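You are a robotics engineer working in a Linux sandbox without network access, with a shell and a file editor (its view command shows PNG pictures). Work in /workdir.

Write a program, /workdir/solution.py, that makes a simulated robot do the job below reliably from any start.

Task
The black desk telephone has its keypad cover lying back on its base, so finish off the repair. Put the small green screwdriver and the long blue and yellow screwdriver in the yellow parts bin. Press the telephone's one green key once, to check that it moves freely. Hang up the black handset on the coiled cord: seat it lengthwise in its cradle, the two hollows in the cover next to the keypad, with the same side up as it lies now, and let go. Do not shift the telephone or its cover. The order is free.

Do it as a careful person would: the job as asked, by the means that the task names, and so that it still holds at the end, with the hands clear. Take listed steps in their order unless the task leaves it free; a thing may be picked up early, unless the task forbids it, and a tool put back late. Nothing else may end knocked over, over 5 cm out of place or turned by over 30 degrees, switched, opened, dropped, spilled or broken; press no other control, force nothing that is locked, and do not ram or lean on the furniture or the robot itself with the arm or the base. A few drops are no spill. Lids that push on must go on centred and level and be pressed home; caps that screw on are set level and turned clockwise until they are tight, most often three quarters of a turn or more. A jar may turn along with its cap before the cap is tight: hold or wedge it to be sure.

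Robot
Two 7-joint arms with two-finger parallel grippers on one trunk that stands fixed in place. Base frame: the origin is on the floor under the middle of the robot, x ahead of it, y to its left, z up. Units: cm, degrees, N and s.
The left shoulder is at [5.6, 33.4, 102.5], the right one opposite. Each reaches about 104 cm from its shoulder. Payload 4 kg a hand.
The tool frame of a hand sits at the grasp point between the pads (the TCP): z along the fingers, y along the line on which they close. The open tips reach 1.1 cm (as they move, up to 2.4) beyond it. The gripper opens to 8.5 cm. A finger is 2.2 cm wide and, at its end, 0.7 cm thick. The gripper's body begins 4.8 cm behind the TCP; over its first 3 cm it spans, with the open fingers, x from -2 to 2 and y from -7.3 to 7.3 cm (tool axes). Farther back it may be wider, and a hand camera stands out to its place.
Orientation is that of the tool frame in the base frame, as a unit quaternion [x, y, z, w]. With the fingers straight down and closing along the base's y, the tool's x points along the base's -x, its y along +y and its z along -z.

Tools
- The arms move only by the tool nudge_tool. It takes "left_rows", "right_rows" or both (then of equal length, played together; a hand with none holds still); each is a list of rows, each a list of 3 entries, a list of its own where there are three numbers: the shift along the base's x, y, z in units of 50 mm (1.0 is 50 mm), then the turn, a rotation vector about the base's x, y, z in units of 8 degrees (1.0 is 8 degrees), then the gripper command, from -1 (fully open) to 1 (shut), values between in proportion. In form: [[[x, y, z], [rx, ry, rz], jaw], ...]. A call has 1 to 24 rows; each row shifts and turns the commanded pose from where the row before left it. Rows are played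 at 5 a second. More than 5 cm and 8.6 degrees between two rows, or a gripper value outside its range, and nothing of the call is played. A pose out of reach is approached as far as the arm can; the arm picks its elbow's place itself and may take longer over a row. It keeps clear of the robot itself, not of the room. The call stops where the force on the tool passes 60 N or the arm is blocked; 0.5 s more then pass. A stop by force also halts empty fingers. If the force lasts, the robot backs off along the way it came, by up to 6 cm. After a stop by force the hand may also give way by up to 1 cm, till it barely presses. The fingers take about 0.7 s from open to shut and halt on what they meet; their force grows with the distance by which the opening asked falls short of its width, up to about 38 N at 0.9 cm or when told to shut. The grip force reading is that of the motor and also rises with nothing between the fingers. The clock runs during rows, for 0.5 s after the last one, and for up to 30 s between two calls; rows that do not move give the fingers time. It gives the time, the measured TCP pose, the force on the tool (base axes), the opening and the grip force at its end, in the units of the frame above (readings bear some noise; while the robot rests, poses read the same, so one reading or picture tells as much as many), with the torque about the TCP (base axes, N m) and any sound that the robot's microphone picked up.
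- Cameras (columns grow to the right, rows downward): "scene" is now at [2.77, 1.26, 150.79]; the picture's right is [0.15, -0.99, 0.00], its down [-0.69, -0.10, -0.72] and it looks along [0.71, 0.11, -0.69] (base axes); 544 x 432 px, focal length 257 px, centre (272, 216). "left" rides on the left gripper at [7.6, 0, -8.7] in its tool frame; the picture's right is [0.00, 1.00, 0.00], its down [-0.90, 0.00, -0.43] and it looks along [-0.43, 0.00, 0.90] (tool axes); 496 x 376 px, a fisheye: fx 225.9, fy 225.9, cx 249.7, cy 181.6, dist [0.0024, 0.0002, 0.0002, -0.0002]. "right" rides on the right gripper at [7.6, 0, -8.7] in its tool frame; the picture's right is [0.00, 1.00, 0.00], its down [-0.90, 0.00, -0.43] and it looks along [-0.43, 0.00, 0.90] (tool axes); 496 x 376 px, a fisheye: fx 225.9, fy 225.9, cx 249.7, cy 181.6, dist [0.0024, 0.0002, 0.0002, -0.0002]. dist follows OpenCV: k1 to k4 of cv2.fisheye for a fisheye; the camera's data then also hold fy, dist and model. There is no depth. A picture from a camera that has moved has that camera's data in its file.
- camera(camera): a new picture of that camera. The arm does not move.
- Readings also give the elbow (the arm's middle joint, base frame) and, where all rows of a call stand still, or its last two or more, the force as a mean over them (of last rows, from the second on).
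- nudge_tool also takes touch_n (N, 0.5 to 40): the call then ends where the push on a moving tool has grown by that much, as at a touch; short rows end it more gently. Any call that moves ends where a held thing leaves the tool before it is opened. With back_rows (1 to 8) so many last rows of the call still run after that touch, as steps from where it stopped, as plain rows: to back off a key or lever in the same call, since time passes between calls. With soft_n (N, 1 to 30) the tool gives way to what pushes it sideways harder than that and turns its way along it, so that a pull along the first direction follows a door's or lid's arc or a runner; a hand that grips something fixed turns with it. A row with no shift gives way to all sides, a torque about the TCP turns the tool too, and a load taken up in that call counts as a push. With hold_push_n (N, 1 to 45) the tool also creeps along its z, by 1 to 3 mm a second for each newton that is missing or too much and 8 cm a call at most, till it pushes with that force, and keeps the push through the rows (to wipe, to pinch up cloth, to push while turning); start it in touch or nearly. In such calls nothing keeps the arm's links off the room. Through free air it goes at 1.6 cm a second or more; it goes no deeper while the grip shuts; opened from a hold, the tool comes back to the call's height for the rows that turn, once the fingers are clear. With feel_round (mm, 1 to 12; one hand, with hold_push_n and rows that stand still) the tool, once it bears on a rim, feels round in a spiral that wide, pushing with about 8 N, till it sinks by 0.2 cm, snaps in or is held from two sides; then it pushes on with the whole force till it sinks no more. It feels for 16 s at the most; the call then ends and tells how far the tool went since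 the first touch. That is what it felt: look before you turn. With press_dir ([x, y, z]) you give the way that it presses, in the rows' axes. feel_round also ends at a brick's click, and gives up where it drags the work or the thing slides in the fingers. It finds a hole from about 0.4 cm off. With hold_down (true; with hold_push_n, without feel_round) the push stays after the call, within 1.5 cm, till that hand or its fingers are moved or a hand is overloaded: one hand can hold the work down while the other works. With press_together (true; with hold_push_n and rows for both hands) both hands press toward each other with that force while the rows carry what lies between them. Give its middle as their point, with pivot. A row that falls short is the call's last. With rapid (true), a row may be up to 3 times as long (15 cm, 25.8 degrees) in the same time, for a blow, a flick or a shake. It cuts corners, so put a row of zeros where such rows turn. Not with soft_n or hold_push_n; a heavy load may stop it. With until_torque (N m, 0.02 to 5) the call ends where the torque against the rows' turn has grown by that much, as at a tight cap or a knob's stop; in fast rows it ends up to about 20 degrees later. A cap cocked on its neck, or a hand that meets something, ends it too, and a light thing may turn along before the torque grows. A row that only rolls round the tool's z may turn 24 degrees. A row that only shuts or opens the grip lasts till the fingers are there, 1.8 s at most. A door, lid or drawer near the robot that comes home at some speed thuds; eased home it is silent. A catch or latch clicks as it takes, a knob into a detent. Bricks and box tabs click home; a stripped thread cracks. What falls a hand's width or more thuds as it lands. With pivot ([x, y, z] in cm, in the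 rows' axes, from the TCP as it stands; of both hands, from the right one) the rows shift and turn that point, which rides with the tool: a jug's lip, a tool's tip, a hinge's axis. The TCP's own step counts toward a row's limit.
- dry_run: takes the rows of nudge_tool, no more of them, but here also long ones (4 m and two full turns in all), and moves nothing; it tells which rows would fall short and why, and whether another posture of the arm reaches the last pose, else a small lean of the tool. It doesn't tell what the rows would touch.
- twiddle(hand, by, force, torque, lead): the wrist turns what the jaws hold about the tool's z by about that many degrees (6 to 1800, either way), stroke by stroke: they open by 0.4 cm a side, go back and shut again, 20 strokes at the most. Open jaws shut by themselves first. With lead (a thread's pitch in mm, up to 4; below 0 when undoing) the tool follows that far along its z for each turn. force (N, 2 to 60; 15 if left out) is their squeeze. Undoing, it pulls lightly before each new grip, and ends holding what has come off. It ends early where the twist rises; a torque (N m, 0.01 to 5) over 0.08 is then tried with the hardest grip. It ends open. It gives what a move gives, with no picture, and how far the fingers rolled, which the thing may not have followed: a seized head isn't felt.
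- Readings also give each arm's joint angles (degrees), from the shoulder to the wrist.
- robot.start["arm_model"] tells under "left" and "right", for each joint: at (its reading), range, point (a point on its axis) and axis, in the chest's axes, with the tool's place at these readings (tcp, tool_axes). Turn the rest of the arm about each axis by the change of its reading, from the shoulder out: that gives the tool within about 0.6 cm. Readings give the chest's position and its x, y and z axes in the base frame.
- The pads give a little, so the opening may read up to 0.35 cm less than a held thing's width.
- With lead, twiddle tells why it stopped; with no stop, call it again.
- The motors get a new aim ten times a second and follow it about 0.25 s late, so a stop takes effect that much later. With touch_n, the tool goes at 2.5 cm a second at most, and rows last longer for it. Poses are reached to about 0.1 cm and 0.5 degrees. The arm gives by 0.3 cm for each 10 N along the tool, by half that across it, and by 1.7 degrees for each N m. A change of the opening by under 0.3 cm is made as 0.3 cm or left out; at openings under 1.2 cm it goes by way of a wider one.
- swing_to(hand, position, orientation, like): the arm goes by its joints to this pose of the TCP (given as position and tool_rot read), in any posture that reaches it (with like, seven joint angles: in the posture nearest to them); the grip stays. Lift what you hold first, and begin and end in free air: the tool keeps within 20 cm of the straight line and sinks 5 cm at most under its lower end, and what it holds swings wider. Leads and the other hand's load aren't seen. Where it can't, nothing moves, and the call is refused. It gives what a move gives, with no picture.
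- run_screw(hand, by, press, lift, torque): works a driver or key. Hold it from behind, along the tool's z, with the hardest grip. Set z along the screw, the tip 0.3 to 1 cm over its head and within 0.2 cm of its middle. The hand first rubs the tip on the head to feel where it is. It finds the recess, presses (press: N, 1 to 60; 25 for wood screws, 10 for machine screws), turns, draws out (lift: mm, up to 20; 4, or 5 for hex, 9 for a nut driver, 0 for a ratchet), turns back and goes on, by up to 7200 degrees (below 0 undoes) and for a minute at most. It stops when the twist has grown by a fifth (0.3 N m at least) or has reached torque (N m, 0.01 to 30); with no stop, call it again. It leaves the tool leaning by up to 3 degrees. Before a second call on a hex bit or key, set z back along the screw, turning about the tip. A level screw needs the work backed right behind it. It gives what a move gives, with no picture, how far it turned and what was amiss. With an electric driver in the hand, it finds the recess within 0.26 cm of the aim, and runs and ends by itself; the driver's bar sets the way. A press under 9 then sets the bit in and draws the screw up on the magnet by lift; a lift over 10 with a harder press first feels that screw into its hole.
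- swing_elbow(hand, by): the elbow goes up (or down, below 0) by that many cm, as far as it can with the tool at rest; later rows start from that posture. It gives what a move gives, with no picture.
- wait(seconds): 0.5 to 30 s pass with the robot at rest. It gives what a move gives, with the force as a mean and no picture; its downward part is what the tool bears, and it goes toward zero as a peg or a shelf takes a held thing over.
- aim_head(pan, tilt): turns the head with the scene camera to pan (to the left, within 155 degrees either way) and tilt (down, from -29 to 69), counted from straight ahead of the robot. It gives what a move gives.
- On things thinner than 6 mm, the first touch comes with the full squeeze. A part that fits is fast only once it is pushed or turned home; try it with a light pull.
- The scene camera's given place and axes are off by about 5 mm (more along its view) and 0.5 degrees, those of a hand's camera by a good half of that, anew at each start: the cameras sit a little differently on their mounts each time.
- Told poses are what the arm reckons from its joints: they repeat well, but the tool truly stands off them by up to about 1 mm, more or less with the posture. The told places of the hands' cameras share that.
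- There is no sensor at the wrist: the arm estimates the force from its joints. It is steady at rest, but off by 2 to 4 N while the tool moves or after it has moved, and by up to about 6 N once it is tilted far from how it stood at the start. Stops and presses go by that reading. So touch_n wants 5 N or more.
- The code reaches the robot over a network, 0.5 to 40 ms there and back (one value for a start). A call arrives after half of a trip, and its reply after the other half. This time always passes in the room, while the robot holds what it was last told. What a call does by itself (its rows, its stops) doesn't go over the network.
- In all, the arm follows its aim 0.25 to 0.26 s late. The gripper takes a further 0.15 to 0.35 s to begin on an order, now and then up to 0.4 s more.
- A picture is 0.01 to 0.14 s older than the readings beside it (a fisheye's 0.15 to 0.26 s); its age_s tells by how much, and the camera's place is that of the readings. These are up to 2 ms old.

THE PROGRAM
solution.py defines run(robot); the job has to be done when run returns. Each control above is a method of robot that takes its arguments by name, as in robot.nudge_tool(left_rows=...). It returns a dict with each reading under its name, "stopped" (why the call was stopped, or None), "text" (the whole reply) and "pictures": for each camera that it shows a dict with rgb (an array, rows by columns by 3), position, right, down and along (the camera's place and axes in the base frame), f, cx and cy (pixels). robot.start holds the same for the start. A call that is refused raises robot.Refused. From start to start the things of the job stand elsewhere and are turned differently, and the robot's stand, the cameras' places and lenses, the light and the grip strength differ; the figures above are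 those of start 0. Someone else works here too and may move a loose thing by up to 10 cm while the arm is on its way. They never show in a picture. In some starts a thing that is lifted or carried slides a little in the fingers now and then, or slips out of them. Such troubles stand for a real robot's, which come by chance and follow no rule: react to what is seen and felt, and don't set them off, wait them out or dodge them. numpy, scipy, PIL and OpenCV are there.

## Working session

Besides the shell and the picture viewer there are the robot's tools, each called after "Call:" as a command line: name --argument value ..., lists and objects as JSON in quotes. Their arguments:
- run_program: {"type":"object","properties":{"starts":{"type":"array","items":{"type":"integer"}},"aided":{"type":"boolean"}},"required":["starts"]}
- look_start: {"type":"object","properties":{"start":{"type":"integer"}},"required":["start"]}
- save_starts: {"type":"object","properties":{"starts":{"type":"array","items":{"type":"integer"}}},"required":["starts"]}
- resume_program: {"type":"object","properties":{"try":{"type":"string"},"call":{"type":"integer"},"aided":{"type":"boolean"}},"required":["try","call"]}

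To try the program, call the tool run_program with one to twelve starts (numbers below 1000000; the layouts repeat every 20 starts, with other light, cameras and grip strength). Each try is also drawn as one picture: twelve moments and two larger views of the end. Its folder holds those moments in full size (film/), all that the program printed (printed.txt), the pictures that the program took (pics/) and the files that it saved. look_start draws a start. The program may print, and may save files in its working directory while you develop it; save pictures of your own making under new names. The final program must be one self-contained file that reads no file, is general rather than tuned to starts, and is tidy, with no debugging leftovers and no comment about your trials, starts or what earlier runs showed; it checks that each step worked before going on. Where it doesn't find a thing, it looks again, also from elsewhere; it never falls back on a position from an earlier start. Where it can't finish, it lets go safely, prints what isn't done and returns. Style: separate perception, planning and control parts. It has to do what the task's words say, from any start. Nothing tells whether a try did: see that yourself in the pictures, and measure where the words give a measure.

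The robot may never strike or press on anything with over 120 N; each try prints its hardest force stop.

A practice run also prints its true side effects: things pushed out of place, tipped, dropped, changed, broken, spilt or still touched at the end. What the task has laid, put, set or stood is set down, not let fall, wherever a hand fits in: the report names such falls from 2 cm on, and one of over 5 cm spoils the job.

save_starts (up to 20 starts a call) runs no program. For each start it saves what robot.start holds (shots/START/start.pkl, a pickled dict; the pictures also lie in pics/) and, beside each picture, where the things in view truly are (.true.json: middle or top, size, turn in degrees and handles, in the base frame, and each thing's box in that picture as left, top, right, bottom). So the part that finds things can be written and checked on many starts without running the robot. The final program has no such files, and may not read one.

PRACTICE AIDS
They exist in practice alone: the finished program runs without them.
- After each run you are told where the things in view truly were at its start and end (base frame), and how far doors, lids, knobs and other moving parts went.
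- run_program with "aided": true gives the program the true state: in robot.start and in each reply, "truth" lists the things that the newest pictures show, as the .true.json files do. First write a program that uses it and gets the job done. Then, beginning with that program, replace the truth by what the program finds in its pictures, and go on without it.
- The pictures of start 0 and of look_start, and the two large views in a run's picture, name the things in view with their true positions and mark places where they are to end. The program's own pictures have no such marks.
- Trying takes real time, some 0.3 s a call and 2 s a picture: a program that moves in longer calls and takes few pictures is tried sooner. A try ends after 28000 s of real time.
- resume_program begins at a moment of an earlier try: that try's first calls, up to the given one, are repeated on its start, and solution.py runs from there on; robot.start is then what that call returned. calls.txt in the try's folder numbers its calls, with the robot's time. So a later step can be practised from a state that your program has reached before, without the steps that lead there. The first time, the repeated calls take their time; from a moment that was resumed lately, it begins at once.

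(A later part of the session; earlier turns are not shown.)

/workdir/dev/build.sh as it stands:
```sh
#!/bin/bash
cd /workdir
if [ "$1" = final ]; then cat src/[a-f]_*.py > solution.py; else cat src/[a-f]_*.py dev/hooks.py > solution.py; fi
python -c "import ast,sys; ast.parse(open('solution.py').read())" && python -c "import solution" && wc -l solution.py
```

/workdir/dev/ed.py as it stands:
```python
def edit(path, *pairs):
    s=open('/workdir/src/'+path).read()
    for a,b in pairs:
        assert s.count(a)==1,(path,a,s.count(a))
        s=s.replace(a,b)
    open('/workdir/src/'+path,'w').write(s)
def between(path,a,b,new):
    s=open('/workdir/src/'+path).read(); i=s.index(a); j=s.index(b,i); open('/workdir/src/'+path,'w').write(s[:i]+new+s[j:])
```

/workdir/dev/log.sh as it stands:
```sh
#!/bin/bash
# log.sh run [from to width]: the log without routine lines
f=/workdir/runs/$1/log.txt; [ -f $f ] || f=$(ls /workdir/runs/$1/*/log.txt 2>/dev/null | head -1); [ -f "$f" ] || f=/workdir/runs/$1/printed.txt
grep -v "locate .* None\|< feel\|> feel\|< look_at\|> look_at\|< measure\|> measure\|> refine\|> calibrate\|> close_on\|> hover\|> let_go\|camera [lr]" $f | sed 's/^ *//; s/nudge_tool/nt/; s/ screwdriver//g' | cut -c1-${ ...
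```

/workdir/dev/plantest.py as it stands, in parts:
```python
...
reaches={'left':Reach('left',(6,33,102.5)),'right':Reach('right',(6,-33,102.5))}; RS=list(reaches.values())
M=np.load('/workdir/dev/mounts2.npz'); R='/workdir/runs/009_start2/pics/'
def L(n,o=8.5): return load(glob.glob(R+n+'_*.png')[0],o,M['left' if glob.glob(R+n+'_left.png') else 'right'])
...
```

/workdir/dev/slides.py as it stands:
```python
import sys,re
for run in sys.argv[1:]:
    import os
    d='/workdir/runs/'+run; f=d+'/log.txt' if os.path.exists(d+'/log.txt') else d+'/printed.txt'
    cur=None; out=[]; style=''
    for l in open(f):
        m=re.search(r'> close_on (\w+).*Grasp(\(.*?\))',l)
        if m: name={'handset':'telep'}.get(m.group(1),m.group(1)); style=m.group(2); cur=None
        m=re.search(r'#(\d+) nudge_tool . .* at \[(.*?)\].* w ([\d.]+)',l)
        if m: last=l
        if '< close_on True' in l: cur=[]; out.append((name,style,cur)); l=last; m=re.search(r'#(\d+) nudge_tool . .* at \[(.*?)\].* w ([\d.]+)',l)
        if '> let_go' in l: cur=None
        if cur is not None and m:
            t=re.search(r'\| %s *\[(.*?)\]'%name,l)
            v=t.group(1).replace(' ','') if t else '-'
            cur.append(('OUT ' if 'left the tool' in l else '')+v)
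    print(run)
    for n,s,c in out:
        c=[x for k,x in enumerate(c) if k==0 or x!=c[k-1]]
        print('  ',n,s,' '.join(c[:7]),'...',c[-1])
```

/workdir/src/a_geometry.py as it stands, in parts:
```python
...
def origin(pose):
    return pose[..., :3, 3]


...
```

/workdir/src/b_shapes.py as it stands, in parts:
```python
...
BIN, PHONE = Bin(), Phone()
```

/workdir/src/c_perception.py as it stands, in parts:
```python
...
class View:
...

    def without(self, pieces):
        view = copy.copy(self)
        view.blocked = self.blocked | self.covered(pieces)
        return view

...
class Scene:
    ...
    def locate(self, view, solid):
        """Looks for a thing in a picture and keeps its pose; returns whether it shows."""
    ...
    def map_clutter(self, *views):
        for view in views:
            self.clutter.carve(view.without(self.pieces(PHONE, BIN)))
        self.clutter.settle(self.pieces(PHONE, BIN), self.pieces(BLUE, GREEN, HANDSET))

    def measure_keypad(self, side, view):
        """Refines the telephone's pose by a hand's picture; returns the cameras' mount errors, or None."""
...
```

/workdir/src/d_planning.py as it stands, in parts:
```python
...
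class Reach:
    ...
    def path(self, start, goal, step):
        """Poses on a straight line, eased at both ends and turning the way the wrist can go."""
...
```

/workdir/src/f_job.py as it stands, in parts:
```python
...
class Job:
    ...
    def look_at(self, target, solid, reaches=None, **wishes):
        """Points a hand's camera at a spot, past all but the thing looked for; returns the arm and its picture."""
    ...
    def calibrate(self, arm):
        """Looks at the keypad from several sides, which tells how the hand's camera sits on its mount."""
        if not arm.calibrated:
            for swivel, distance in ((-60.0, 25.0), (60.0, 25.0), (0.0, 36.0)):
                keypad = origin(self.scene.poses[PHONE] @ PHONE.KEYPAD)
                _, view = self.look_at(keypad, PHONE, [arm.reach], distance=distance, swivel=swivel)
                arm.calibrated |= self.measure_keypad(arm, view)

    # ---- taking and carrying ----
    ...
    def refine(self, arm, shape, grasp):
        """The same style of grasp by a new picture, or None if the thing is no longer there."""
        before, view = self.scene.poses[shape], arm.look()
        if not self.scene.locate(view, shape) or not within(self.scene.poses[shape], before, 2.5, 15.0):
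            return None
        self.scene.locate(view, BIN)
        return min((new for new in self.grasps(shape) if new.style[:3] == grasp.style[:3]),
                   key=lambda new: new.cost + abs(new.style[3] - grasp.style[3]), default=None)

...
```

```bash
cd /workdir && cat > /tmp/e1.py <<'EOF'
import sys; sys.path.insert(0,'/workdir/dev')
from ed import *
edit('c_perception.py',
("""    def without(self, pieces):
""","""    def remounted(self, mount_error):
        view = copy.copy(self)
        view.pose = self.told @ mount_error
        return view

    def without(self, pieces):
"""))
edit('f_job.py',
("""        if not arm.calibrated:
            for swivel, distance in ((-60.0, 25.0), (60.0, 25.0), (0.0, 36.0)):
                keypad = origin(self.scene.poses[PHONE] @ PHONE.KEYPAD)
                _, view = self.look_at(keypad, PHONE, [arm.reach], distance=distance, swivel=swivel)
                arm.calibrated |= self.measure_keypad(arm, view)
""","""        if arm.calibrated:
            return
        views = []
        for swivel, distance in ((-60.0, 25.0), (60.0, 25.0), (0.0, 36.0)):
            keypad = origin(self.scene.poses[PHONE] @ PHONE.KEYPAD)
            views.append(self.look_at(keypad, PHONE, [arm.reach], distance=distance, swivel=swivel)[1])
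            arm.calibrated |= self.measure_keypad(arm, views[-1])
        self.scene.map_clutter(*(view.remounted(arm.mount_error) for view in views))
"""),
("""        self.scene.locate(view, BIN)
        return min(""","""        self.scene.locate(view, BIN)
        self.scene.map_clutter(view)
        return min("""))
EOF
python /tmp/e1.py; grep -n "stow green" runs/019_start24/log.txt | head -2; dev/log.sh 019_start24 1 1000 210 | awk '/> stow green/{f=1} f' | grep -v "locate\|> find\|check_bin\|in bin\|swing" | head -90
```

```text
206:> stow green screwdriver
254:> stow green screwdriver
> stow green
> pick_up green function
< refine Grasp('left', -4.2, 0, 6) open 3.0 cost 1.49 tool (64.17 17.35 77.65|yaw -130.5 pitch -6.0)
#116 nt L t=260 rows 3 at [64.06, 17.26, 95.54] F [-0.8, -0.5, -0.4] w 2.96 j3 -2
#117 nt L t=262 rows 6 at [64.19, 17.42, 85.64] F [-0.2, 0.7, -0.2] w 2.96 j3 -2 | green [3.8, 0.6, 10.5] span 2.1
< refine Grasp('left', -4.2, 0, 6) open 3.0 cost 1.50 tool (64.10 17.26 77.65|yaw -130.8 pitch -6.0)
#120 nt L t=266 rows 1 at [64.15, 17.22, 85.68] F [-0.9, 1.0, 0.1] w 2.96 j3 -2 | green [3.6, 0.8, 10.5] span 2.1
< hover_over Grasp('left', -4.2, 0, 6) open 3.0 cost 1.50 tool (64.10 17.26 77.65|yaw -130.8 pitch -6.0)
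#121 nt L t=271 rows 21 at [64.13, 17.23, 77.75] F [0.8, 0.3, 2.7] w 2.96 j3 -2 | green [4.4, 0.2, 2.6] span 2.1
#124 nt L t=273 rows 1 at [64.13, 17.23, 77.74] F [1.0, -0.1, 3.3] w 2.96 j3 -2 | green [4.4, 0.2, 2.6] span 2.1
#125 nt L t=274 rows 3 at [64.14, 17.31, 77.75] F [-0.4, 2.6, 3.4] w 1.57 j3 -2 | green [4.5, 0.1, 2.5] span 2.0
< close_on True
#126 nt L t=276 rows 7 at [64.07, 17.26, 82.37] F [-0.4, 0.4, 0.2] w 0.00 j3 -3 STOPPED row 5 (left hand): the held thing left the tool; the commanded p | green [3.7, -0.1, 7.2] span 2.1
! pick_up: it slipped out of the fingers
! stow: it slipped out of the fingers
> recover
#128 nt L t=279 rows 3 at [64.1, 17.25, 82.4] F [0.0, 0.8, 1.5] w 3.19 j3 -3 | green [3.8, -0.1, 7.2] span 2.1
#129 nt L t=282 rows 12 at [64.04, 17.28, 95.57] F [0.6, 0.9, -1.8] w 3.19 j3 -4
#130 nt L t=284 rows 3 at [64.04, 17.28, 95.57] F [0.8, 0.7, -1.7] w 8.53 j3 -4
> stow green
> pick_up green function
< refine Grasp('left', -4.2, 0, 6) open 2.4 cost 1.93 tool (64.67 17.17 77.65|yaw -129.8 pitch -6.0)
#140 nt L t=314 rows 3 at [64.59, 17.08, 95.61] F [0.4, 1.3, 0.7] w 2.41 j3 -2
#141 nt L t=316 rows 6 at [64.62, 17.16, 85.65] F [-0.2, -0.1, 0.6] w 2.41 j3 -2 | green [3.6, 0.7, 10.5] span 2.1
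< refine Grasp('left', -4.2, 0, 6) open 2.4 cost 1.93 tool (64.58 17.05 77.65|yaw -129.9 pitch -6.0)
#144 nt L t=321 rows 1 at [64.55, 17.0, 85.66] F [0.0, -0.4, 0.4] w 2.41 j3 -2 | green [3.5, 0.8, 10.5] span 2.1
< hover_over Grasp('left', -4.2, 0, 6) open 2.4 cost 1.93 tool (64.58 17.05 77.65|yaw -129.9 pitch -6.0)
#145 nt L t=326 rows 21 at [64.6, 17.01, 77.78] F [0.2, 0.9, 1.5] w 2.41 j3 -2 | green [4.4, 0.3, 2.6] span 2.1
#148 nt L t=329 rows 3 at [64.58, 17.05, 77.79] F [-0.3, 1.9, 3.9] w 1.57 j3 -2 | green [4.4, 0.1, 2.6] span 2.0
< close_on True
#149 nt L t=330 rows 7 at [64.61, 16.97, 82.91] F [-0.4, 1.9, 0.7] w 0.00 j3 -1 STOPPED row 5 (left hand): the held thing left the tool; the commanded p | green [3.0, 1.3, 7.6] span 2.7
! pick_up: it slipped out of the fingers
! stow: it slipped out of the fingers
> recover
#151 nt L t=333 rows 3 at [64.59, 16.98, 82.91] F [-1.3, 2.4, 0.6] w 3.19 j3 -1 | green [3.0, 1.3, 7.6] span 2.7
#152 nt L t=336 rows 11 at [64.6, 16.96, 95.57] F [0.0, 0.4, -2.5] w 3.19 j3 -2
#153 nt L t=338 rows 3 at [64.58, 16.98, 95.58] F [0.0, 0.0, -2.0] w 8.47 j3 -2
> stow green
> pick_up green function
< refine Grasp('left', -4.2, 0, 6) open 3.0 cost 1.63 tool (64.66 18.14 77.65|yaw -130.5 pitch -6.0)
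#163 nt L t=370 rows 3 at [64.55, 18.04, 95.56] F [-0.3, 0.1, -0.8] w 2.93 j3 -3
#164 nt L t=371 rows 6 at [64.58, 18.15, 85.69] F [-0.9, 0.9, -0.5] w 2.93 j3 -2 | green [3.6, 0.6, 10.5] span 2.7
< refine Grasp('left', -4.2, 0, 6) open 3.0 cost 1.36 tool (64.60 18.00 77.65|yaw -130.8 pitch -6.0)
#167 nt L t=375 rows 1 at [64.57, 17.97, 85.67] F [-0.7, 1.3, 0.4] w 2.93 j3 -2 | green [3.5, 0.7, 10.5] span 2.7
< hover_over Grasp('left', -4.2, 0, 6) open 3.0 cost 1.36 tool (64.60 18.00 77.65|yaw -130.8 pitch -6.0)
#168 nt L t=380 rows 21 at [64.63, 17.93, 77.73] F [-1.7, 1.4, 3.0] w 2.93 j3 -3 | green [4.3, 0.2, 2.6] span 2.7
#171 nt L t=382 rows 1 at [64.63, 17.93, 77.73] F [-1.4, 1.2, 3.8] w 2.93 j3 -3 | green [4.3, 0.2, 2.6] span 2.7
#172 nt L t=384 rows 3 at [64.53, 18.08, 77.75] F [-2.6, 2.1, 4.0] w 1.51 j3 -3 | green [4.4, 0.0, 2.5] span 2.5
< close_on True
#173 nt L t=386 rows 7 at [64.63, 17.93, 85.66] F [0.2, 1.6, -1.2] w 1.48 j3 -2 | green [4.5, 0.1, 2.8] span 3.0
fit_held [0.2s] told (61.85 14.53 83.64|yaw -130.6 pitch 2.8) fitted (61.66 14.27 83.62|yaw -130.3 pitch 2.8) rel (0.32 0.02 0.00|yaw 0.2 pitch 0.0) fit 0.94
> lower_into_bin 3.50
into_bin Placement(0.96 tool (68.07 36.98 78.12|yaw 79.2 pitch -6.0) thing (69.16 41.56 76.09|yaw 78.5 pitch 3.0))
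> carry (67.78 36.70 91.92|yaw 79.2 pitch -6.0)
#176 nt L t=388 rows 4 at [64.57, 17.96, 91.45] F [0.8, 1.4, 0.4] w 1.48 j3 -3 | green [4.4, 0.0, 2.7] span 2.9
#177 nt L t=393 rows 18 at [65.83, 25.54, 91.74] F [-1.7, 0.7, 0.6] w 1.48 j3 19 | green [4.3, 0.1, 2.8] span 3.6
#178 nt L t=397 rows 18 at [67.45, 34.71, 91.89] F [0.4, 0.1, 0.3] w 1.48 j3 45 | green [4.3, -0.0, 2.8] span 3.0
#180 nt L t=400 rows 6 at [67.77, 36.73, 91.84] F [-1.1, 0.7, 0.6] w 1.48 j3 28 | green [4.3, -0.1, 2.8] span 3.0
fit_held [0.1s] told (68.95 41.30 89.85|yaw 78.0 pitch 2.9) fitted (68.92 41.27 89.85|yaw 77.9 pitch 2.9) rel (-0.04 0.02 -0.00|yaw -0.1 pitch 0.0) fit 0.96
into_bin Placement(0.97 tool (68.11 37.01 78.12|yaw 79.3 pitch -6.0) thing (69.17 41.55 76.08|yaw 78.5 pitch 3.0))
> carry (67.82 36.73 91.92|yaw 79.3 pitch -6.0)
#184 nt L t=404 rows 1 at [67.89, 36.73, 91.86] F [-2.1, 0.2, 0.6] w 1.48 j3 17 | green [4.4, -0.1, 2.7] span 3.0
#185 nt L t=407 rows 16 at [67.88, 36.79, 86.09] F [-0.8, 1.1, 1.0] w 1.48 j3 16 | green [4.4, -0.1, 2.8] span 3.0 | blue  [-0.4, -1.2, 9.7] span 5.2
#186 nt L t=408 rows 2 at [68.11, 37.06, 86.17] F [-0.8, -0.2, 0.8] w 1.48 j3 16 | green [4.4, -0.1, 2.8] span 3.0 | blue  [-0.7, -1.4, 9.8] span 5.2
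#187 nt L t=413 rows 21 at [68.18, 36.96, 79.41] F [-1.6, 1.3, 1.8] w 1.48 j3 16 STOPPED row 21 (left hand): the force on the tool changed by as much as  | green [4.4, -0.1, 2.8] span 3.0 | blue  [0.1, -1.0, 3.
#188 nt L t=415 rows 3 at [68.15, 37.04, 79.38] F [-1.7, 1.5, 0.4] w 3.16 j3 15 | green [4.1, 1.7, 3.9] span 2.5 | blue  [0.0, -0.9, 3.0] span 5.2
#189 nt L t=418 rows 15 at [68.09, 37.04, 95.63] F [-0.4, -0.6, -0.2] w 3.16 j3 18
#190 nt L t=420 rows 3 at [68.12, 36.98, 95.65] F [0.2, -0.2, -0.5] w 8.47 j3 18
< lower_into_bin True
> hang_up
> pick_up handset function
< refine Grasp('left', 0.0, 0, 18) open 7.0 cost 0.14 tool (48.04 21.43 78.68|yaw -104.5 pitch -18.0)
#200 nt L t=444 rows 3 at [47.95, 21.31, 95.41] F [-0.8, 1.6, 0.6] w 6.99 j3 -3
#201 nt L t=446 rows 5 at [48.1, 21.4, 86.68] F [-0.8, 1.6, 0.7] w 6.99 j3 -4
< refine Grasp('left', 0.0, 0, 18) open 7.0 cost 0.14 tool (48.03 21.37 78.68|yaw -104.4 pitch -18.0)
#204 nt L t=450 rows 1 at [48.1, 21.41, 86.72] F [-0.4, 1.2, 0.8] w 6.99 j3 -4
< hover_over Grasp('left', 0.0, 0, 18) open 7.0 cost 0.14 tool (48.03 21.37 78.68|yaw -104.4 pitch -18.0)
#205 nt L t=455 rows 23 at [48.09, 21.17, 78.14] F [0.0, 0.4, -0.1] w 6.99 j3 -5
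#208 nt L t=457 rows 1 at [48.17, 21.29, 78.73] F [-1.7, 0.1, -2.4] w 6.99 j3 -5
#209 nt L t=459 rows 3 at [48.14, 21.28, 78.72] F [-1.6, 0.4, -1.9] w 4.44 j3 -5 | telep [-0.3, 0.1, 1.7] span 4.0
< close_on True
#210 nt L t=461 rows 7 at [48.12, 21.32, 86.66] F [-0.2, 2.1, -2.2] w 4.44 j3 -4 | telep [-0.3, 0.1, 1.7] span 3.9
fit_held [0.4s] told (48.06 21.11 85.97|yaw -104.3 pitch -0.1) fitted (48.05 21.09 85.97|yaw -104.0 pitch -0.1) rel (0.02 -0.00 -0.00|yaw 0.3 pitch 0.0) fit 0.93
> carry (52.30 11.58 89.44|yaw 44.7 pitch -23.0)
#213 nt L t=467 rows 18 at [50.24, 16.37, 88.08] F [-1.7, 1.2, -1.3] w 4.44 j3 28 | telep [-0.4, 0.1, 1.7] span 8.4
#215 nt L t=472 rows 18 at [52.42, 11.53, 89.45] F [-0.5, 1.0, -2.4] w 4.44 j3 49 | telep [-0.4, -0.1, 1.7] span 5.6
fit_held [0.5s] told (52.63 11.71 88.78|yaw 45.1 pitch -5.0) fitted (52.65 11.68 88.78|yaw 45.5 pitch -5.0) rel (0.00 -0.04 0.00|yaw 0.5 pitch 0.0) fit 0.97
phone (65.06 1.29 75.00|yaw -45.0 pitch -0.0) keys 16 {'left': [0.04, -0.23, 0.62, -0.26, 0.08, 0.27], 'right': [-0.12, 0.15, -0.08, 0.09, 0.3, 0.13]}
> carry (60.07 3.86 89.44|yaw 44.2 pitch -23.0)
#219 nt L t=478 rows 6 at [60.13, 3.8, 89.41] F [-0.9, -0.2, -2.4] w 4.44 j3 26 | telep [-0.5, -0.0, 1.8] span 5.6
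```

```bash
cd /workdir && dev/build.sh
```

```text
1893 solution.py
```

Call:
run_program --starts '[44,30,22,26,27,28]' --aided true

```text
start 44: the program ran to its end; ended at 428 s after 190 calls; force stops 0; side effects: none; picture: runs/020_start44/film.png
truly, at the start (base frame, cm): green screwdriver middle [61.1, 13.8, 75.6], turned -131.0 degrees; parts bin middle [67.5, 36.4, 81.2], turned -45.0 degrees; blue screwdriver middle [76.6, -4.1, 75.9], turned -141.0 degrees; telephone handset middle [47.8, 21.2, 77.0], turned 166.0 degrees; handset cradle top [60.4, 4.3, 77.7], turned -45.0 degrees; coiled cord middle [53.3, 24.6, 75.5]; strip of black tape middle [41.2, 8.6, 75.0], turned -45.0 degrees
truly, at the end (base frame, cm): green screwdriver middle [69.4, 41.0, 76.0], turned 79.0 degrees; parts bin middle [67.5, 36.4, 81.2], turned -45.0 degrees; blue screwdriver middle [66.3, 37.3, 76.3], turned 74.0 degrees; speaker key middle [64.8, -7.7, 78.2], slid to -0.0 (shut 0.0, open 0.2); telephone handset middle [60.3, 4.1, 79.7], turned -45.0 degrees; handset cradle top [60.4, 4.3, 77.7], turned -45.0 degrees
truly, parts that move: speaker key slides from 0 (shut) to 2 (open) mm: -0 at the start, -0 to 1.5 on the way, -0 at the end; mute key slides from 0 (shut) to 2 (open) mm: -0 at the start, -0 to -0 on the way, -0 at the end; hold key slides from 0 (shut) to 2 (open) mm: -0 at the start, -0 to -0 on the way, -0 at the end; volume key slides from 0 (shut) to 2 (open) mm: -0 at the start, -0 to -0 on the way, -0 at the end; exit key slides from 0 (shut) to 2 (open) mm: -0 at the start, -0 to -0 on the way, -0 at the end; one key slides from 0 (shut) to 2 (open) mm: -0 at the start, -0 to -0 on the way, -0 at the end; two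 key slides from 0 (shut) to 2 (open) mm: -0 at the start, -0 to -0 on the way, -0 at the end; memory one key slides from 0 (shut) to 2 (open) mm: -0 at the start, -0 to -0 on the way, -0 at the end
Done.
cpu 85 s

start 30: the program ran to its end; ended at 411 s after 189 calls; force stops 0; side effects: none; picture: runs/020_start30/film.png
truly, at the start (base frame, cm): green screwdriver middle [78.4, 11.3, 75.6], turned 16.0 degrees; parts bin middle [71.1, 25.8, 81.2], turned -45.0 degrees; blue screwdriver middle [80.2, -14.7, 75.9], turned -141.0 degrees; telephone handset middle [51.4, 10.6, 77.0], turned 166.0 degrees; handset cradle top [64.0, -6.3, 77.7], turned -45.0 degrees
truly, at the end (base frame, cm): green screwdriver middle [73.8, 24.8, 76.0], turned -97.0 degrees; parts bin middle [71.1, 25.8, 81.2], turned -45.0 degrees; blue screwdriver middle [70.5, 26.0, 76.3], turned 77.0 degrees; speaker key middle [68.3, -18.3, 78.2], slid to -0.0 (shut 0.0, open 0.2); telephone handset middle [63.8, -6.7, 79.7], turned -45.0 degrees; handset cradle top [63.9, -6.3, 77.7], turned -45.0 degrees
truly, parts that move: speaker key slides from 0 (shut) to 2 (open) mm: -0 at the start, -0 to 1.5 on the way, -0 at the end; volume key slides from 0 (shut) to 2 (open) mm: -0 at the start, -0 to -0 on the way, -0 at the end; mute key slides from 0 (shut) to 2 (open) mm: -0 at the start, -0 to -0 on the way, -0 at the end; exit key slides from 0 (shut) to 2 (open) mm: -0 at the start, -0 to -0 on the way, -0 at the end; hold key slides from 0 (shut) to 2 (open) mm: -0 at the start, -0 to -0 on the way, -0 at the end; one key slides from 0 (shut) to 2 (open) mm: -0 at the start, -0 to -0 on the way, -0 at the end; delete key slides from 0 (shut) to 2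 (open) mm: -0 at the start, -0 to -0 on the way, -0 at the end; memory one key slides from 0 (shut) to 2 (open) mm: -0 at the start, -0 to -0 on the way, -0 at the end
Done.
cpu 75 s

start 22: the program ran to its end; ended at 359 s after 159 calls; force stops 0; side effects: none; picture: runs/020_start22/film.png
truly, at the start (base frame, cm): green screwdriver middle [69.9, 17.7, 75.6], turned 135.0 degrees; parts bin middle [56.9, 25.8, 81.2], turned -45.0 degrees; blue screwdriver middle [66.0, -14.7, 75.9], turned -141.0 degrees; telephone handset middle [37.2, 10.6, 77.0], turned 166.0 degrees; handset cradle top [49.8, -6.3, 77.7], turned -45.0 degrees; coiled cord middle [42.7, 14.0, 75.5]
truly, at the end (base frame, cm): green screwdriver middle [59.9, 30.2, 76.0], turned 9.0 degrees; parts bin middle [56.9, 25.8, 81.3], turned -45.0 degrees; blue screwdriver middle [57.3, 26.0, 76.3], turned 14.0 degrees; speaker key middle [54.2, -18.3, 78.2], slid to -0.0 (shut 0.0, open 0.2); telephone handset middle [49.8, -6.4, 79.7], turned -45.0 degrees; handset cradle top [49.8, -6.3, 77.7], turned -45.0 degrees
truly, parts that move: multimeter dial turns from 0 (shut) to 90 (open) degrees: -0 at the start, -0 to -0 on the way, -0 at the end; glue gun trigger slides from 0 (shut) to 11 (open) mm: -0 at the start, -0 to -0 on the way, -0 at the end; speaker key slides from 0 (shut) to 2 (open) mm: -0 at the start, -0 to 1.5 on the way, -0 at the end; hold key slides from 0 (shut) to 2 (open) mm: -0 at the start, -0 to -0 on the way, -0 at the end; two key slides from 0 (shut) to 2 (open) mm: -0 at the start, -0 to -0 on the way, -0 at the end; mute key slides from 0 (shut) to 2 (open) mm: -0 at the start, -0 to -0 on the way, -0 at the end; memory one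 key slides from 0 (shut) to 2 (open) mm: -0 at the start, -0 to -0 on the way, -0 at the end; one key slides from 0 (shut) to 2 (open) mm: -0 at the start, -0 to -0 on the way, -0 at the end
Done.
cpu 67 s

start 26: the program ran to its end; ended at 363 s after 158 calls; force stops 0; side effects: none; picture: runs/020_start26/film.png
truly, at the start (base frame, cm): green screwdriver middle [70.0, 5.5, 75.6], turned -71.0 degrees; parts bin middle [60.4, 22.3, 81.2], turned -45.0 degrees; blue screwdriver middle [69.5, -18.2, 75.9], turned -141.0 degrees; telephone handset middle [40.8, 7.0, 77.0], turned 166.0 degrees; handset cradle top [53.4, -9.8, 77.7], turned -45.0 degrees; star key middle [52.8, -17.1, 78.2], slid to -0.0 (shut 0.0, open 0.2); four key middle [55.4, -14.5, 78.5], slid to -0.0 (shut 0.0, open 0.2); telephone cover middle [57.9, -12.8, 78.0], turned -45.0 degrees; coiled cord middle [46.3, 10.5, 75.5]; strip of black tape middle [34.1, -5.5, 75.0], turned -45.0 degrees; telephone base middle [59.6, -11.3, 76.7], turned -46.0 degrees; smartphone middle [70.2, -28.6, 79.5], turned -40.0 degrees
truly, at the end (base frame, cm): green screwdriver middle [59.5, 17.0, 76.0], turned 14.0 degrees; parts bin middle [60.4, 22.3, 81.3], turned -45.0 degrees; blue screwdriver middle [59.8, 24.0, 76.3], turned 22.0 degrees; speaker key middle [57.7, -21.9, 78.2], slid to -0.0 (shut 0.0, open 0.2); telephone handset middle [53.0, -10.2, 79.7], turned -45.0 degrees; handset cradle top [53.3, -9.8, 77.7], turned -45.0 degrees
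truly, parts that move: star key slides from 0 (shut) to 2 (open) mm: -0 at the start, -0 to -0 on the way, -0 at the end; four key slides from 0 (shut) to 2 (open) mm: -0 at the start, -0 to -0 on the way, -0 at the end; glue gun trigger slides from 0 (shut) to 11 (open) mm: -0 at the start, -0 to -0 on the way, -0 at the end; speaker key slides from 0 (shut) to 2 (open) mm: -0 at the start, -0 to 1.5 on the way, -0 at the end; hold key slides from 0 (shut) to 2 (open) mm: -0 at the start, -0 to -0 on the way, -0 at the end; two key slides from 0 (shut) to 2 (open) mm: -0 at the start, -0 to -0 on the way, -0 at the end; memory one key slides from 0 (shut) to 2 (open) mm: -0 at the start, -0 to -0 on the way, -0 at the end; mute key slides from 0 (shut) to 2 (open) mm: -0 at the start, -0 to -0 on the way, -0 at the end
Done.
cpu 69 s

start 27: the program ran to its end; ended at 514 s after 223 calls; force stops 0; side effects: none; picture: runs/020_start27/film.png
truly, at the start (base frame, cm): green screwdriver middle [76.4, 21.6, 75.6], turned 103.0 degrees; parts bin middle [67.5, 36.4, 81.2], turned -45.0 degrees; blue screwdriver middle [76.6, -4.1, 75.9], turned -141.0 degrees; telephone handset middle [47.8, 21.2, 77.0], turned 166.0 degrees; handset cradle top [60.4, 4.3, 77.7], turned -45.0 degrees; telephone cover middle [65.0, 1.4, 78.0], turned -45.0 degrees; strip of black tape middle [41.2, 8.6, 75.0], turned -45.0 degrees; telephone base middle [66.7, 2.9, 76.7], turned -46.0 degrees; smartphone middle [77.3, -14.5, 79.5], turned -40.0 degrees; coiled cord middle [53.3, 24.6, 75.5]
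truly, at the end (base frame, cm): green screwdriver middle [71.6, 39.0, 76.0], turned 83.0 degrees; parts bin middle [67.5, 36.4, 81.2], turned -45.0 degrees; blue screwdriver middle [67.8, 37.2, 76.3], turned 76.0 degrees; speaker key middle [64.8, -7.7, 78.2], slid to -0.0 (shut 0.0, open 0.2); telephone handset middle [60.4, 4.1, 79.7], turned -45.0 degrees; handset cradle top [60.4, 4.3, 77.7], turned -45.0 degrees
truly, parts that move: multimeter dial turns from 0 (shut) to 90 (open) degrees: -0 at the start, -0 to -0 on the way, -0 at the end; glue gun trigger slides from 0 (shut) to 11 (open) mm: -0 at the start, -0 to -0 on the way, -0 at the end; speaker key slides from 0 (shut) to 2 (open) mm: -0 at the start, -0 to 1.5 on the way, -0 at the end; hold key slides from 0 (shut) to 2 (open) mm: -0 at the start, -0 to -0 on the way, -0 at the end; exit key slides from 0 (shut) to 2 (open) mm: -0 at the start, -0 to -0 on the way, -0 at the end; memory one key slides from 0 (shut) to 2 (open) mm: -0 at the start, -0 to -0 on the way, -0 at the end; mute key slides from 0 (shut) to 2 (open) mm: -0 at the start, -0 to -0 on the way, -0 at the end; two key slides from 0 (shut) to 2 (open) mm: -0 at the start, -0 to -0 on the way, -0 at the end
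Done.
cpu 119 s

start 28: the program ran to its end; ended at 356 s after 156 calls; force stops 0; side effects: none; picture: runs/020_start28/film.png
truly, at the start (base frame, cm): green screwdriver middle [69.3, 7.6, 75.6], turned 33.0 degrees; parts bin middle [56.9, 25.8, 81.2], turned -45.0 degrees; blue screwdriver middle [66.0, -14.7, 75.9], turned -141.0 degrees; telephone handset middle [37.2, 10.6, 77.0], turned 166.0 degrees; handset cradle top [49.8, -6.3, 77.7], turned -45.0 degrees; star key middle [49.2, -13.5, 78.2], slid to -0.0 (shut 0.0, open 0.2); hash key middle [52.4, -16.7, 78.2], slid to -0.0 (shut 0.0, open 0.2); five key middle [53.4, -12.5, 78.5], slid to -0.0 (shut 0.0, open 0.2); telephone cover middle [54.4, -9.2, 78.0], turned -45.0 degrees; telephone base middle [56.1, -7.7, 76.7], turned -46.0 degrees; coiled cord middle [42.7, 14.0, 75.5]; smartphone middle [66.7, -25.1, 79.5], turned -40.0 degrees; strip of black tape middle [30.6, -2.0, 75.0], turned -45.0 degrees
truly, at the end (base frame, cm): green screwdriver middle [56.0, 20.7, 76.0], turned 13.0 degrees; parts bin middle [56.9, 25.8, 81.2], turned -45.0 degrees; blue screwdriver middle [57.5, 26.4, 76.3], turned 14.0 degrees; speaker key middle [54.2, -18.3, 78.2], slid to -0.0 (shut 0.0, open 0.2); telephone handset middle [49.8, -6.5, 79.7], turned -45.0 degrees; handset cradle top [49.8, -6.3, 77.7], turned -45.0 degrees
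truly, parts that move: star key slides from 0 (shut) to 2 (open) mm: -0 at the start, -0 to -0 on the way, -0 at the end; hash key slides from 0 (shut) to 2 (open) mm: -0 at the start, -0 to -0 on the way, -0 at the end; five key slides from 0 (shut) to 2 (open) mm: -0 at the start, -0 to -0 on the way, -0 at the end; multimeter dial turns from 0 (shut) to 90 (open) degrees: -0 at the start, -0 to -0 on the way, -0 at the end; speaker key slides from 0 (shut) to 2 (open) mm: -0 at the start, -0 to 1.5 on the way, -0 at the end; hold key slides from 0 (shut) to 2 (open) mm: -0 at the start, -0 to -0 on the way, -0 at the end; mute key slides from 0 (shut) to 2 (open) mm: -0 at the start, -0 to -0 on the way, -0 at the end; two key slides from 0 (shut) to 2 (open) mm: -0 at the start, -0 to -0 on the way, -0 at the end
Done.
cpu 68 s
```

```bash
cd /workdir && for s in 44 30 22 26 27 28; do echo == $s; grep "hover_over Grasp\|! \|> hand_over\|lay_anew\|close_on False\|lower_into_bin False" runs/020_start$s/log.txt | sed 's/^ *//' | cut -c1-130; done; python dev/slides.py 020_start44 020_start27 | head -30
```

```text
== 44
< hover_over Grasp('right', -7.3, 180, 24) open 3.6 cost 3.69 tool (81.85 0.10 77.58|yaw 38.8 pitch -24.0)
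< lower_into_bin False
> hand_over
< hover_over Grasp('left', -3.6, 180, 6) open 3.7 cost 0.26 tool (72.53 20.01 77.48|yaw -15.1 pitch -6.0)
< hover_over Grasp('left', -4.2, 0, 6) open 3.0 cost 1.47 tool (63.90 17.24 77.65|yaw -130.9 pitch -6.0)
< hover_over Grasp('left', 0.0, 0, 18) open 7.0 cost 0.14 tool (47.84 21.33 78.68|yaw -104.5 pitch -18.0)
== 30
< hover_over Grasp('right', -6.5, 180, 24) open 3.5 cost 3.89 tool (84.69 -11.15 77.75|yaw 36.7 pitch -23.9)
< lower_into_bin False
> hand_over
< hover_over Grasp('left', -5.7, 180, 24) open 4.1 cost 0.33 tool (84.00 4.86 77.59|yaw -14.3 pitch -24.0)
< hover_over Grasp('left', -1.2, 0, 12) open 4.8 cost 1.87 tool (77.02 9.81 77.60|yaw 15.8 pitch -12.0)
< hover_over Grasp('left', 0.0, 0, 18) open 7.0 cost 0.14 tool (51.42 10.84 78.68|yaw -104.5 pitch -18.0)
== 22
< hover_over Grasp('right', -3.6, 0, 6) open 3.1 cost 2.40 tool (69.09 -12.44 77.63|yaw -140.6 pitch -6.0)
< hover_over Grasp('left', -2.2, 180, 0) open 3.0 cost 0.47 tool (71.47 16.11 77.43|yaw -44.6 pitch -0.0)
< hover_over Grasp('left', 0.0, 0, 6) open 7.0 cost 0.08 tool (37.27 10.70 78.71|yaw -103.8 pitch -6.0)
== 26
< hover_over Grasp('right', -3.6, 0, 0) open 3.1 cost 3.02 tool (72.36 -16.11 77.53|yaw -141.2 pitch -0.0)
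< hover_over Grasp('left', -2.2, 0, 0) open 3.0 cost 0.47 tool (69.00 7.83 77.43|yaw -71.6 pitch -0.0)
< hover_over Grasp('left', 0.0, 0, 18) open 7.0 cost 0.16 tool (40.62 7.28 78.68|yaw -103.3 pitch -18.0)
== 27
< hover_over Grasp('right', -6.5, 180, 24) open 3.5 cost 3.05 tool (81.22 -0.49 77.75|yaw 36.9 pitch -23.9)
< lower_into_bin False
> hand_over
< hover_over Grasp('left', -3.6, 180, 6) open 3.7 cost 0.26 tool (72.27 19.30 77.48|yaw -0.2 pitch -6.0)
< lower_into_bin False
> hand_over
< hover_over Grasp('left', -3.6, 180, 6) open 3.7 cost 0.43 tool (60.19 15.72 77.63|yaw -127.8 pitch -6.0)
< hover_over Grasp('left', -2.2, 180, 12) open 3.0 cost 0.78 tool (76.87 19.68 77.60|yaw -77.6 pitch -12.0)
< hover_over Grasp('left', 0.0, 0, 18) open 7.0 cost 0.14 tool (47.92 21.32 78.68|yaw -104.8 pitch -18.0)
== 28
< hover_over Grasp('right', -3.6, 0, 6) open 3.1 cost 1.90 tool (69.07 -12.44 77.63|yaw -140.4 pitch -6.0)
< hover_over Grasp('left', -2.2, 0, 0) open 3.0 cost 0.47 tool (67.30 6.34 77.43|yaw 32.6 pitch -0.0)
< hover_over Grasp('left', 0.0, 0, 6) open 7.0 cost 0.08 tool (37.20 10.54 78.71|yaw -104.0 pitch -6.0)
020_start44
   blue ('right', -7.3, 180, 24) -6.8,0.0,-1.2 -6.8,0.1,-1.1 -6.8,0.1,-1.2 -6.8,0.0,-1.2 ... -6.8,0.0,-1.2
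   blue ('left', -3.6, 180, 6) -3.6,-0.0,1.2 -3.6,0.0,1.2 -3.7,0.0,1.2 -3.6,0.0,1.1 -3.6,0.0,1.2 -3.6,-0.0,1.2 ... -3.6,-0.0,1.2
   green ('left', -4.2, 0, 6) 4.3,-0.0,2.4 4.3,-0.1,2.4 4.2,-0.0,2.5 4.2,-0.1,2.5 4.3,-0.1,2.4 4.3,0.0,2.4 4.2,-0.0,2.5 ... 4.3,-0.0,2.4
   telep ('left', 0.0, 0, 18) -0.4,-0.0,1.6 -0.4,0.0,1.6 -0.4,-0.0,1.7 -0.4,0.0,1.6 -0.3,0.0,1.7 -0.4,0.0,1.6 -0.3,-0.0,1.6 ... -
020_start27
   blue ('right', -6.5, 180, 24) -6.0,0.2,-0.6 -6.1,0.2,-0.6 -5.9,0.2,-0.7 -5.9,0.2,-0.6 ... -5.9,0.2,-0.6
   blue ('left', -3.6, 180, 6) -3.2,0.1,0.4 -3.2,0.1,0.5 -3.2,0.0,0.4 -3.2,0.1,0.4 -3.2,0.1,0.5 -3.2,0.1,0.4 -3.1,0.0,1.0 ... -3.1,0.0,1.0
   blue ('left', -3.6, 180, 6) -3.6,0.0,1.4 -3.6,0.0,1.5 -3.7,-0.0,1.6 -3.7,-0.0,1.5 -3.7,0.0,1.6 -3.6,-0.0,1.5 -3.7,0.0,1.5 ... -3.7,0.0,1.5
   green ('left', -2.2, 180, 12) -2.4,0.0,1.6 -2.3,0.1,1.6 -2.3,0.0,1.5 -2.3,0.1,1.5 -2.3,0.0,1.5 ... -2.3,0.0,1.5
   telep ('left', 0.0, 0, 18) -0.3,0.0,1.7 -0.4,0.0,1.7 -0.4,0.0,1.6 -0.4,-0.0,1.6 -0.3,-0.0,1.7 -0.3,0.0,1.7 -0.3,-0.0,1.6 ... -
```

View /workdir/runs/020_start26/film.png

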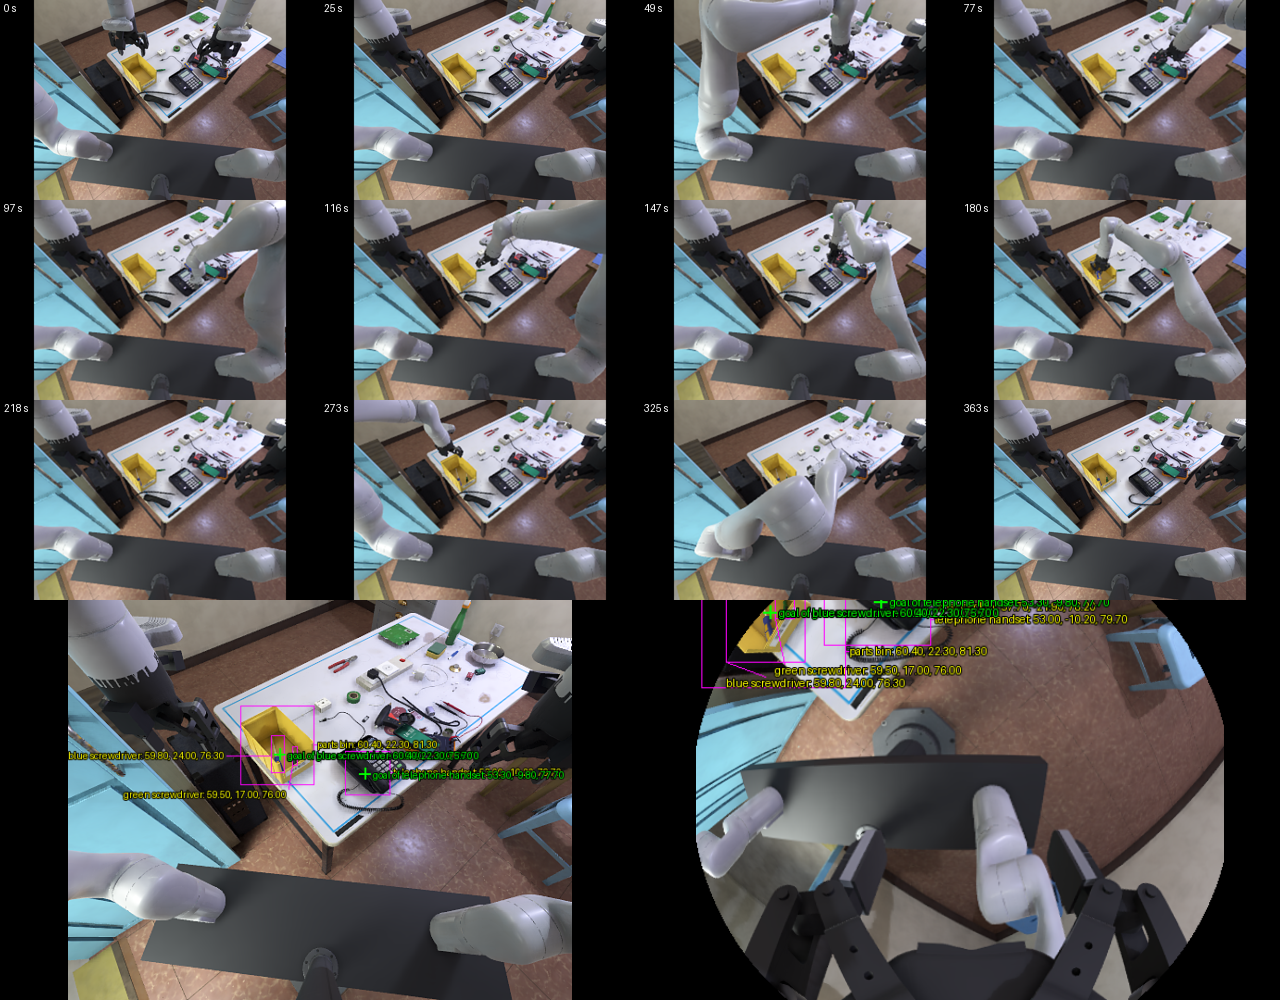

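```bash
cd /workdir && dev/log.sh 020_start27 1 1000 230 | awk '/> hand_over/{f=1} f' | grep -v "> find\|check_bin\|in bin\|swing" | head -80
```

```text
> hand_over
plan_onto_table [2.9s] Placement(5.11 tool (75.06 18.23 78.49|yaw -8.8 pitch -22.3) thing (69.42 18.69 75.90|yaw 180.0 pitch 3.0))
> lay_on_table (75.06 18.23 78.49|yaw -8.8 pitch -22.3)
> carry (75.06 18.23 86.49|yaw -8.8 pitch -22.3)
#68 nt R t=164 rows 11 at [75.08, 18.16, 86.48] F [0.3, 0.2, -0.4] w 2.71 j3 12 | green [-3.4, 0.6, 10.9] span 2.1 | blue  [-5.9, 0.2, -0.7] span 4.7
#69 nt R t=169 rows 21 at [75.16, 18.34, 79.34] F [-1.0, -1.8, 8.8] w 2.71 j3 10 | green [-0.7, -1.7, 4.6] span 1.6 | blue  [-5.9, 0.2, -0.6] span 4.9
#71 nt R t=172 rows 3 at [75.15, 18.33, 79.32] F [0.4, -0.9, 1.1] w 4.32 j3 10 | green [-0.8, -1.7, 4.7] span 2.1 | blue  [-6.6, -0.0, -0.1] span 5.9
#72 nt R t=176 rows 15 at [75.09, 18.2, 95.43] F [0.2, -1.6, -0.2] w 4.32 j3 12
#74 nt R t=178 rows 1 at [74.95, 18.19, 96.57] F [0.7, -1.7, 0.4] w 4.32 j3 11
#76 nt R t=185 rows 24 at [28.72, -23.57, 116.83] F [2.2, -0.3, 1.0] w 4.32 j3 12
#77 nt R t=186 rows 2 at [26.04, -25.98, 118.01] F [0.9, -0.7, 0.1] w 4.32 j3 13
#78 nt R t=188 rows 3 at [26.06, -25.99, 118.02] F [1.5, -0.7, 0.3] w 8.47 j3 13
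locate parts bin (67.38 36.49 75.00|yaw -44.9 pitch -0.0)
> pick_up blue function
locate blue (69.13 19.44 75.90|yaw -179.1 pitch 3.0)
locate parts bin (67.56 37.06 75.00|yaw -44.7 pitch -0.0)
locate blue (68.83 19.29 75.90|yaw 179.7 pitch 3.0)
locate parts bin (67.42 36.73 75.00|yaw -45.3 pitch -0.0)
< refine Grasp('left', -3.6, 180, 6) open 3.7 cost 0.26 tool (72.28 19.27 77.48|yaw -0.3 pitch -6.0)
#89 nt L t=218 rows 3 at [72.58, 19.51, 95.2] F [0.1, -0.9, -0.6] w 3.67 j3 1
#90 nt L t=219 rows 6 at [72.27, 19.27, 85.42] F [-1.3, -0.5, 2.3] w 3.67 j3 1 | green [3.1, -2.3, 10.2] span 2.1 | blue  [-4.0, -0.0, 8.2] span 5.9
locate blue (68.82 19.31 75.90|yaw 179.8 pitch 3.0)
locate parts bin (67.42 36.73 75.00|yaw -45.3 pitch -0.0)
< refine Grasp('left', -3.6, 180, 6) open 3.7 cost 0.26 tool (72.27 19.30 77.48|yaw -0.2 pitch -6.0)
#93 nt L t=224 rows 1 at [72.28, 19.28, 85.47] F [-1.2, -0.5, 1.9] w 3.67 j3 1 | green [3.1, -2.3, 10.2] span 2.1 | blue  [-4.1, -0.0, 8.3] span 5.9
< hover_over Grasp('left', -3.6, 180, 6) open 3.7 cost 0.26 tool (72.27 19.30 77.48|yaw -0.2 pitch -6.0)
#94 nt L t=229 rows 21 at [72.24, 19.27, 77.39] F [-0.7, 0.6, 1.7] w 3.67 j3 1 | green [3.9, -2.3, 2.2] span 2.1 | blue  [-3.2, -0.0, 0.3] span 5.9
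#97 nt L t=231 rows 1 at [72.25, 19.28, 77.52] F [-1.0, 0.7, 0.0] w 3.67 j3 1 | green [3.9, -2.3, 2.3] span 2.1 | blue  [-3.2, -0.0, 0.4] span 5.9
#98 nt L t=233 rows 3 at [72.25, 19.28, 77.54] F [-0.9, 0.6, 0.4] w 1.99 j3 1 | green [3.9, -2.3, 2.4] span 2.1 | blue  [-3.2, 0.1, 0.4] span 5.9
< close_on True
#99 nt L t=235 rows 7 at [72.21, 19.27, 85.48] F [-1.4, -0.6, -2.8] w 1.99 j3 1 | green [3.1, -2.3, 10.3] span 2.1 | blue  [-3.2, 0.1, 0.5] span 5.9
fit_held [5.0s] told (68.76 19.29 83.86|yaw 179.8 pitch 3.0) fitted (65.84 18.97 79.82|yaw -179.5 pitch 33.0) rel (3.13 0.34 -3.88|yaw 0.8 pitch 30.0) fit 0.74
> lower_into_bin 4.50
into_bin Placement(inf tool None thing None)
< lower_into_bin False
> hand_over
plan_onto_table [3.6s] Placement(3.71 tool (59.55 14.82 78.10|yaw -130.8 pitch 23.7) thing (65.42 20.73 75.90|yaw 45.0 pitch 3.0))
> lay_on_table (59.55 14.82 78.10|yaw -130.8 pitch 23.7)
> carry (59.55 14.82 86.10|yaw -130.8 pitch 23.7)
#102 nt L t=247 rows 11 at [72.24, 19.33, 100.77] F [-1.2, -0.4, -1.1] w 1.99 j3 1 | blue  [-3.2, 0.0, 0.4] span 5.8
#103 nt L t=252 rows 18 at [63.89, 16.34, 97.16] F [-1.0, -0.8, 0.1] w 1.99 j3 -11 | blue  [-3.2, 0.1, 0.4] span 4.7
#104 nt L t=254 rows 11 at [59.5, 14.75, 92.26] F [-0.1, 0.0, -0.3] w 1.99 j3 -16 | blue  [-3.2, 0.1, 0.5] span 10.9
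#105 nt L t=256 rows 4 at [59.48, 14.79, 86.02] F [-0.6, -0.7, -0.1] w 1.99 j3 -12 | blue  [-3.2, 0.1, 0.4] span 10.9
#106 nt L t=260 rows 21 at [59.53, 14.81, 78.21] F [-0.4, -0.2, 3.2] w 1.99 j3 -5 | blue  [-3.1, 0.0, 1.0] span 8.0
#107 nt L t=262 rows 3 at [59.5, 14.78, 78.07] F [-0.3, -0.3, -0.1] w 3.89 j3 -4 | blue  [-3.3, 1.0, 3.7] span 4.0
#108 nt L t=266 rows 16 at [59.6, 14.8, 96.33] F [-1.3, -0.3, -1.8] w 3.89 j3 -18
#109 nt L t=267 rows 3 at [59.59, 14.8, 96.3] F [-1.4, -0.2, -1.5] w 8.47 j3 -18
locate parts bin (67.40 36.45 75.00|yaw -45.2 pitch -0.0)
locate green (76.40 21.26 75.63|yaw 102.8 pitch 3.0)
> pick_up blue function
locate blue (62.41 18.31 75.90|yaw 51.5 pitch 3.0)
locate parts bin (67.49 36.87 75.00|yaw -46.1 pitch -0.0)
locate handset (47.95 21.12 78.00|yaw -104.9 pitch -0.0)
locate green (76.54 21.27 75.63|yaw 102.2 pitch 3.0)
locate blue (62.41 18.32 75.90|yaw 52.5 pitch 3.0)
locate parts bin (67.49 36.87 75.00|yaw -46.1 pitch -0.0)
< refine Grasp('left', -3.6, 180, 6) open 3.7 cost 0.43 tool (60.24 15.66 77.63|yaw -127.9 pitch -6.0)
#119 nt L t=304 rows 3 at [60.19, 15.71, 95.53] F [-1.4, -0.5, 0.3] w 3.67 j3 -2
#120 nt L t=305 rows 6 at [60.22, 15.66, 85.61] F [-1.0, 0.4, 1.2] w 3.67 j3 -3 | blue  [-4.4, 0.7, 9.3] span 4.0
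locate blue (62.36 18.39 75.90|yaw 52.6 pitch 3.0)
< refine Grasp('left', -3.6, 180, 6) open 3.7 cost 0.43 tool (60.19 15.72 77.63|yaw -127.8 pitch -6.0)
#123 nt L t=312 rows 1 at [60.17, 15.67, 85.65] F [-1.0, 0.3, 1.4] w 3.67 j3 -3 | blue  [-4.5, 0.6, 9.3] span 4.0
< hover_over Grasp('left', -3.6, 180, 6) open 3.7 cost 0.43 tool (60.19 15.72 77.63|yaw -127.8 pitch -6.0)
#124 nt L t=317 rows 21 at [60.13, 15.69, 77.6] F [-1.3, -0.4, 1.8] w 3.67 j3 -2 | blue  [-3.6, 0.0, 1.3] span 4.0
#127 nt L t=319 rows 1 at [60.12, 15.69, 77.6] F [-1.1, -0.3, 1.7] w 3.67 j3 -2 | blue  [-3.6, 0.0, 1.3] span 4.0
#128 nt L t=321 rows 3 at [60.11, 15.7, 77.71] F [-1.7, -0.4, 1.1] w 2.16 j3 -2 | blue  [-3.6, 0.0, 1.4] span 4.0
< close_on True
#129 nt L t=323 rows 7 at [60.13, 15.73, 85.74] F [-2.1, -0.1, -2.6] w 2.16 j3 -3 | blue  [-3.6, 0.0, 1.5] span 4.3
fit_held [0.2s] told (62.29 18.39 83.97|yaw 52.5 pitch 3.0) fitted (62.30 18.38 83.97|yaw 52.2 pitch 3.0) rel (-0.00 -0.01 0.00|yaw -0.3 pitch -0.0) fit 1.00
> lower_into_bin 5.50
into_bin Placement(1.00 tool (66.56 33.89 78.27|yaw -106.5 pitch -6.0) thing (67.77 37.11 76.55|yaw 73.9 pitch 3.0))
> carry (66.26 33.60 92.07|yaw -106.5 pitch -6.0)
#132 nt L t=325 rows 4 at [60.14, 15.7, 91.63] F [-2.4, 0.3, -2.8] w 2.16 j3 -1 | blue  [-3.7, -0.0, 1.6] span 4.5
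#133 nt L t=328 rows 10 at [66.23, 33.63, 92.05] F [-1.8, -1.0, -1.3] w 2.16 j3 3 | blue  [-3.7, -0.0, 1.5] span 4.7
fit_held [0.2s] told (67.44 36.82 90.39|yaw 73.7 pitch 2.9) fitted (67.48 36.82 90.39|yaw 73.0 pitch 2.8) rel (0.01 -0.04 0.00|yaw -0.7 pitch -0.0) fit 0.99
locate parts bin (67.49 36.87 75.00|yaw -46.1 pitch -0.0)
into_bin Placement(0.90 tool (66.54 33.87 78.27|yaw -105.9 pitch -6.0) thing (67.75 37.10 76.55|yaw 73.9 pitch 3.0))
> carry (66.25 33.59 92.07|yaw -105.9 pitch -6.0)
#136 nt L t=330 rows 1 at [66.24, 33.59, 92.04] F [-1.4, -0.3, -1.1] w 2.16 j3 3 | blue  [-3.7, 0.0, 1.6] span 4.9
#137 nt L t=334 rows 16 at [66.24, 33.61, 86.33] F [-0.3, -0.3, -0.4] w 2.16 j3 2 | blue  [-3.7, 0.0, 1.6] span 4.8
```

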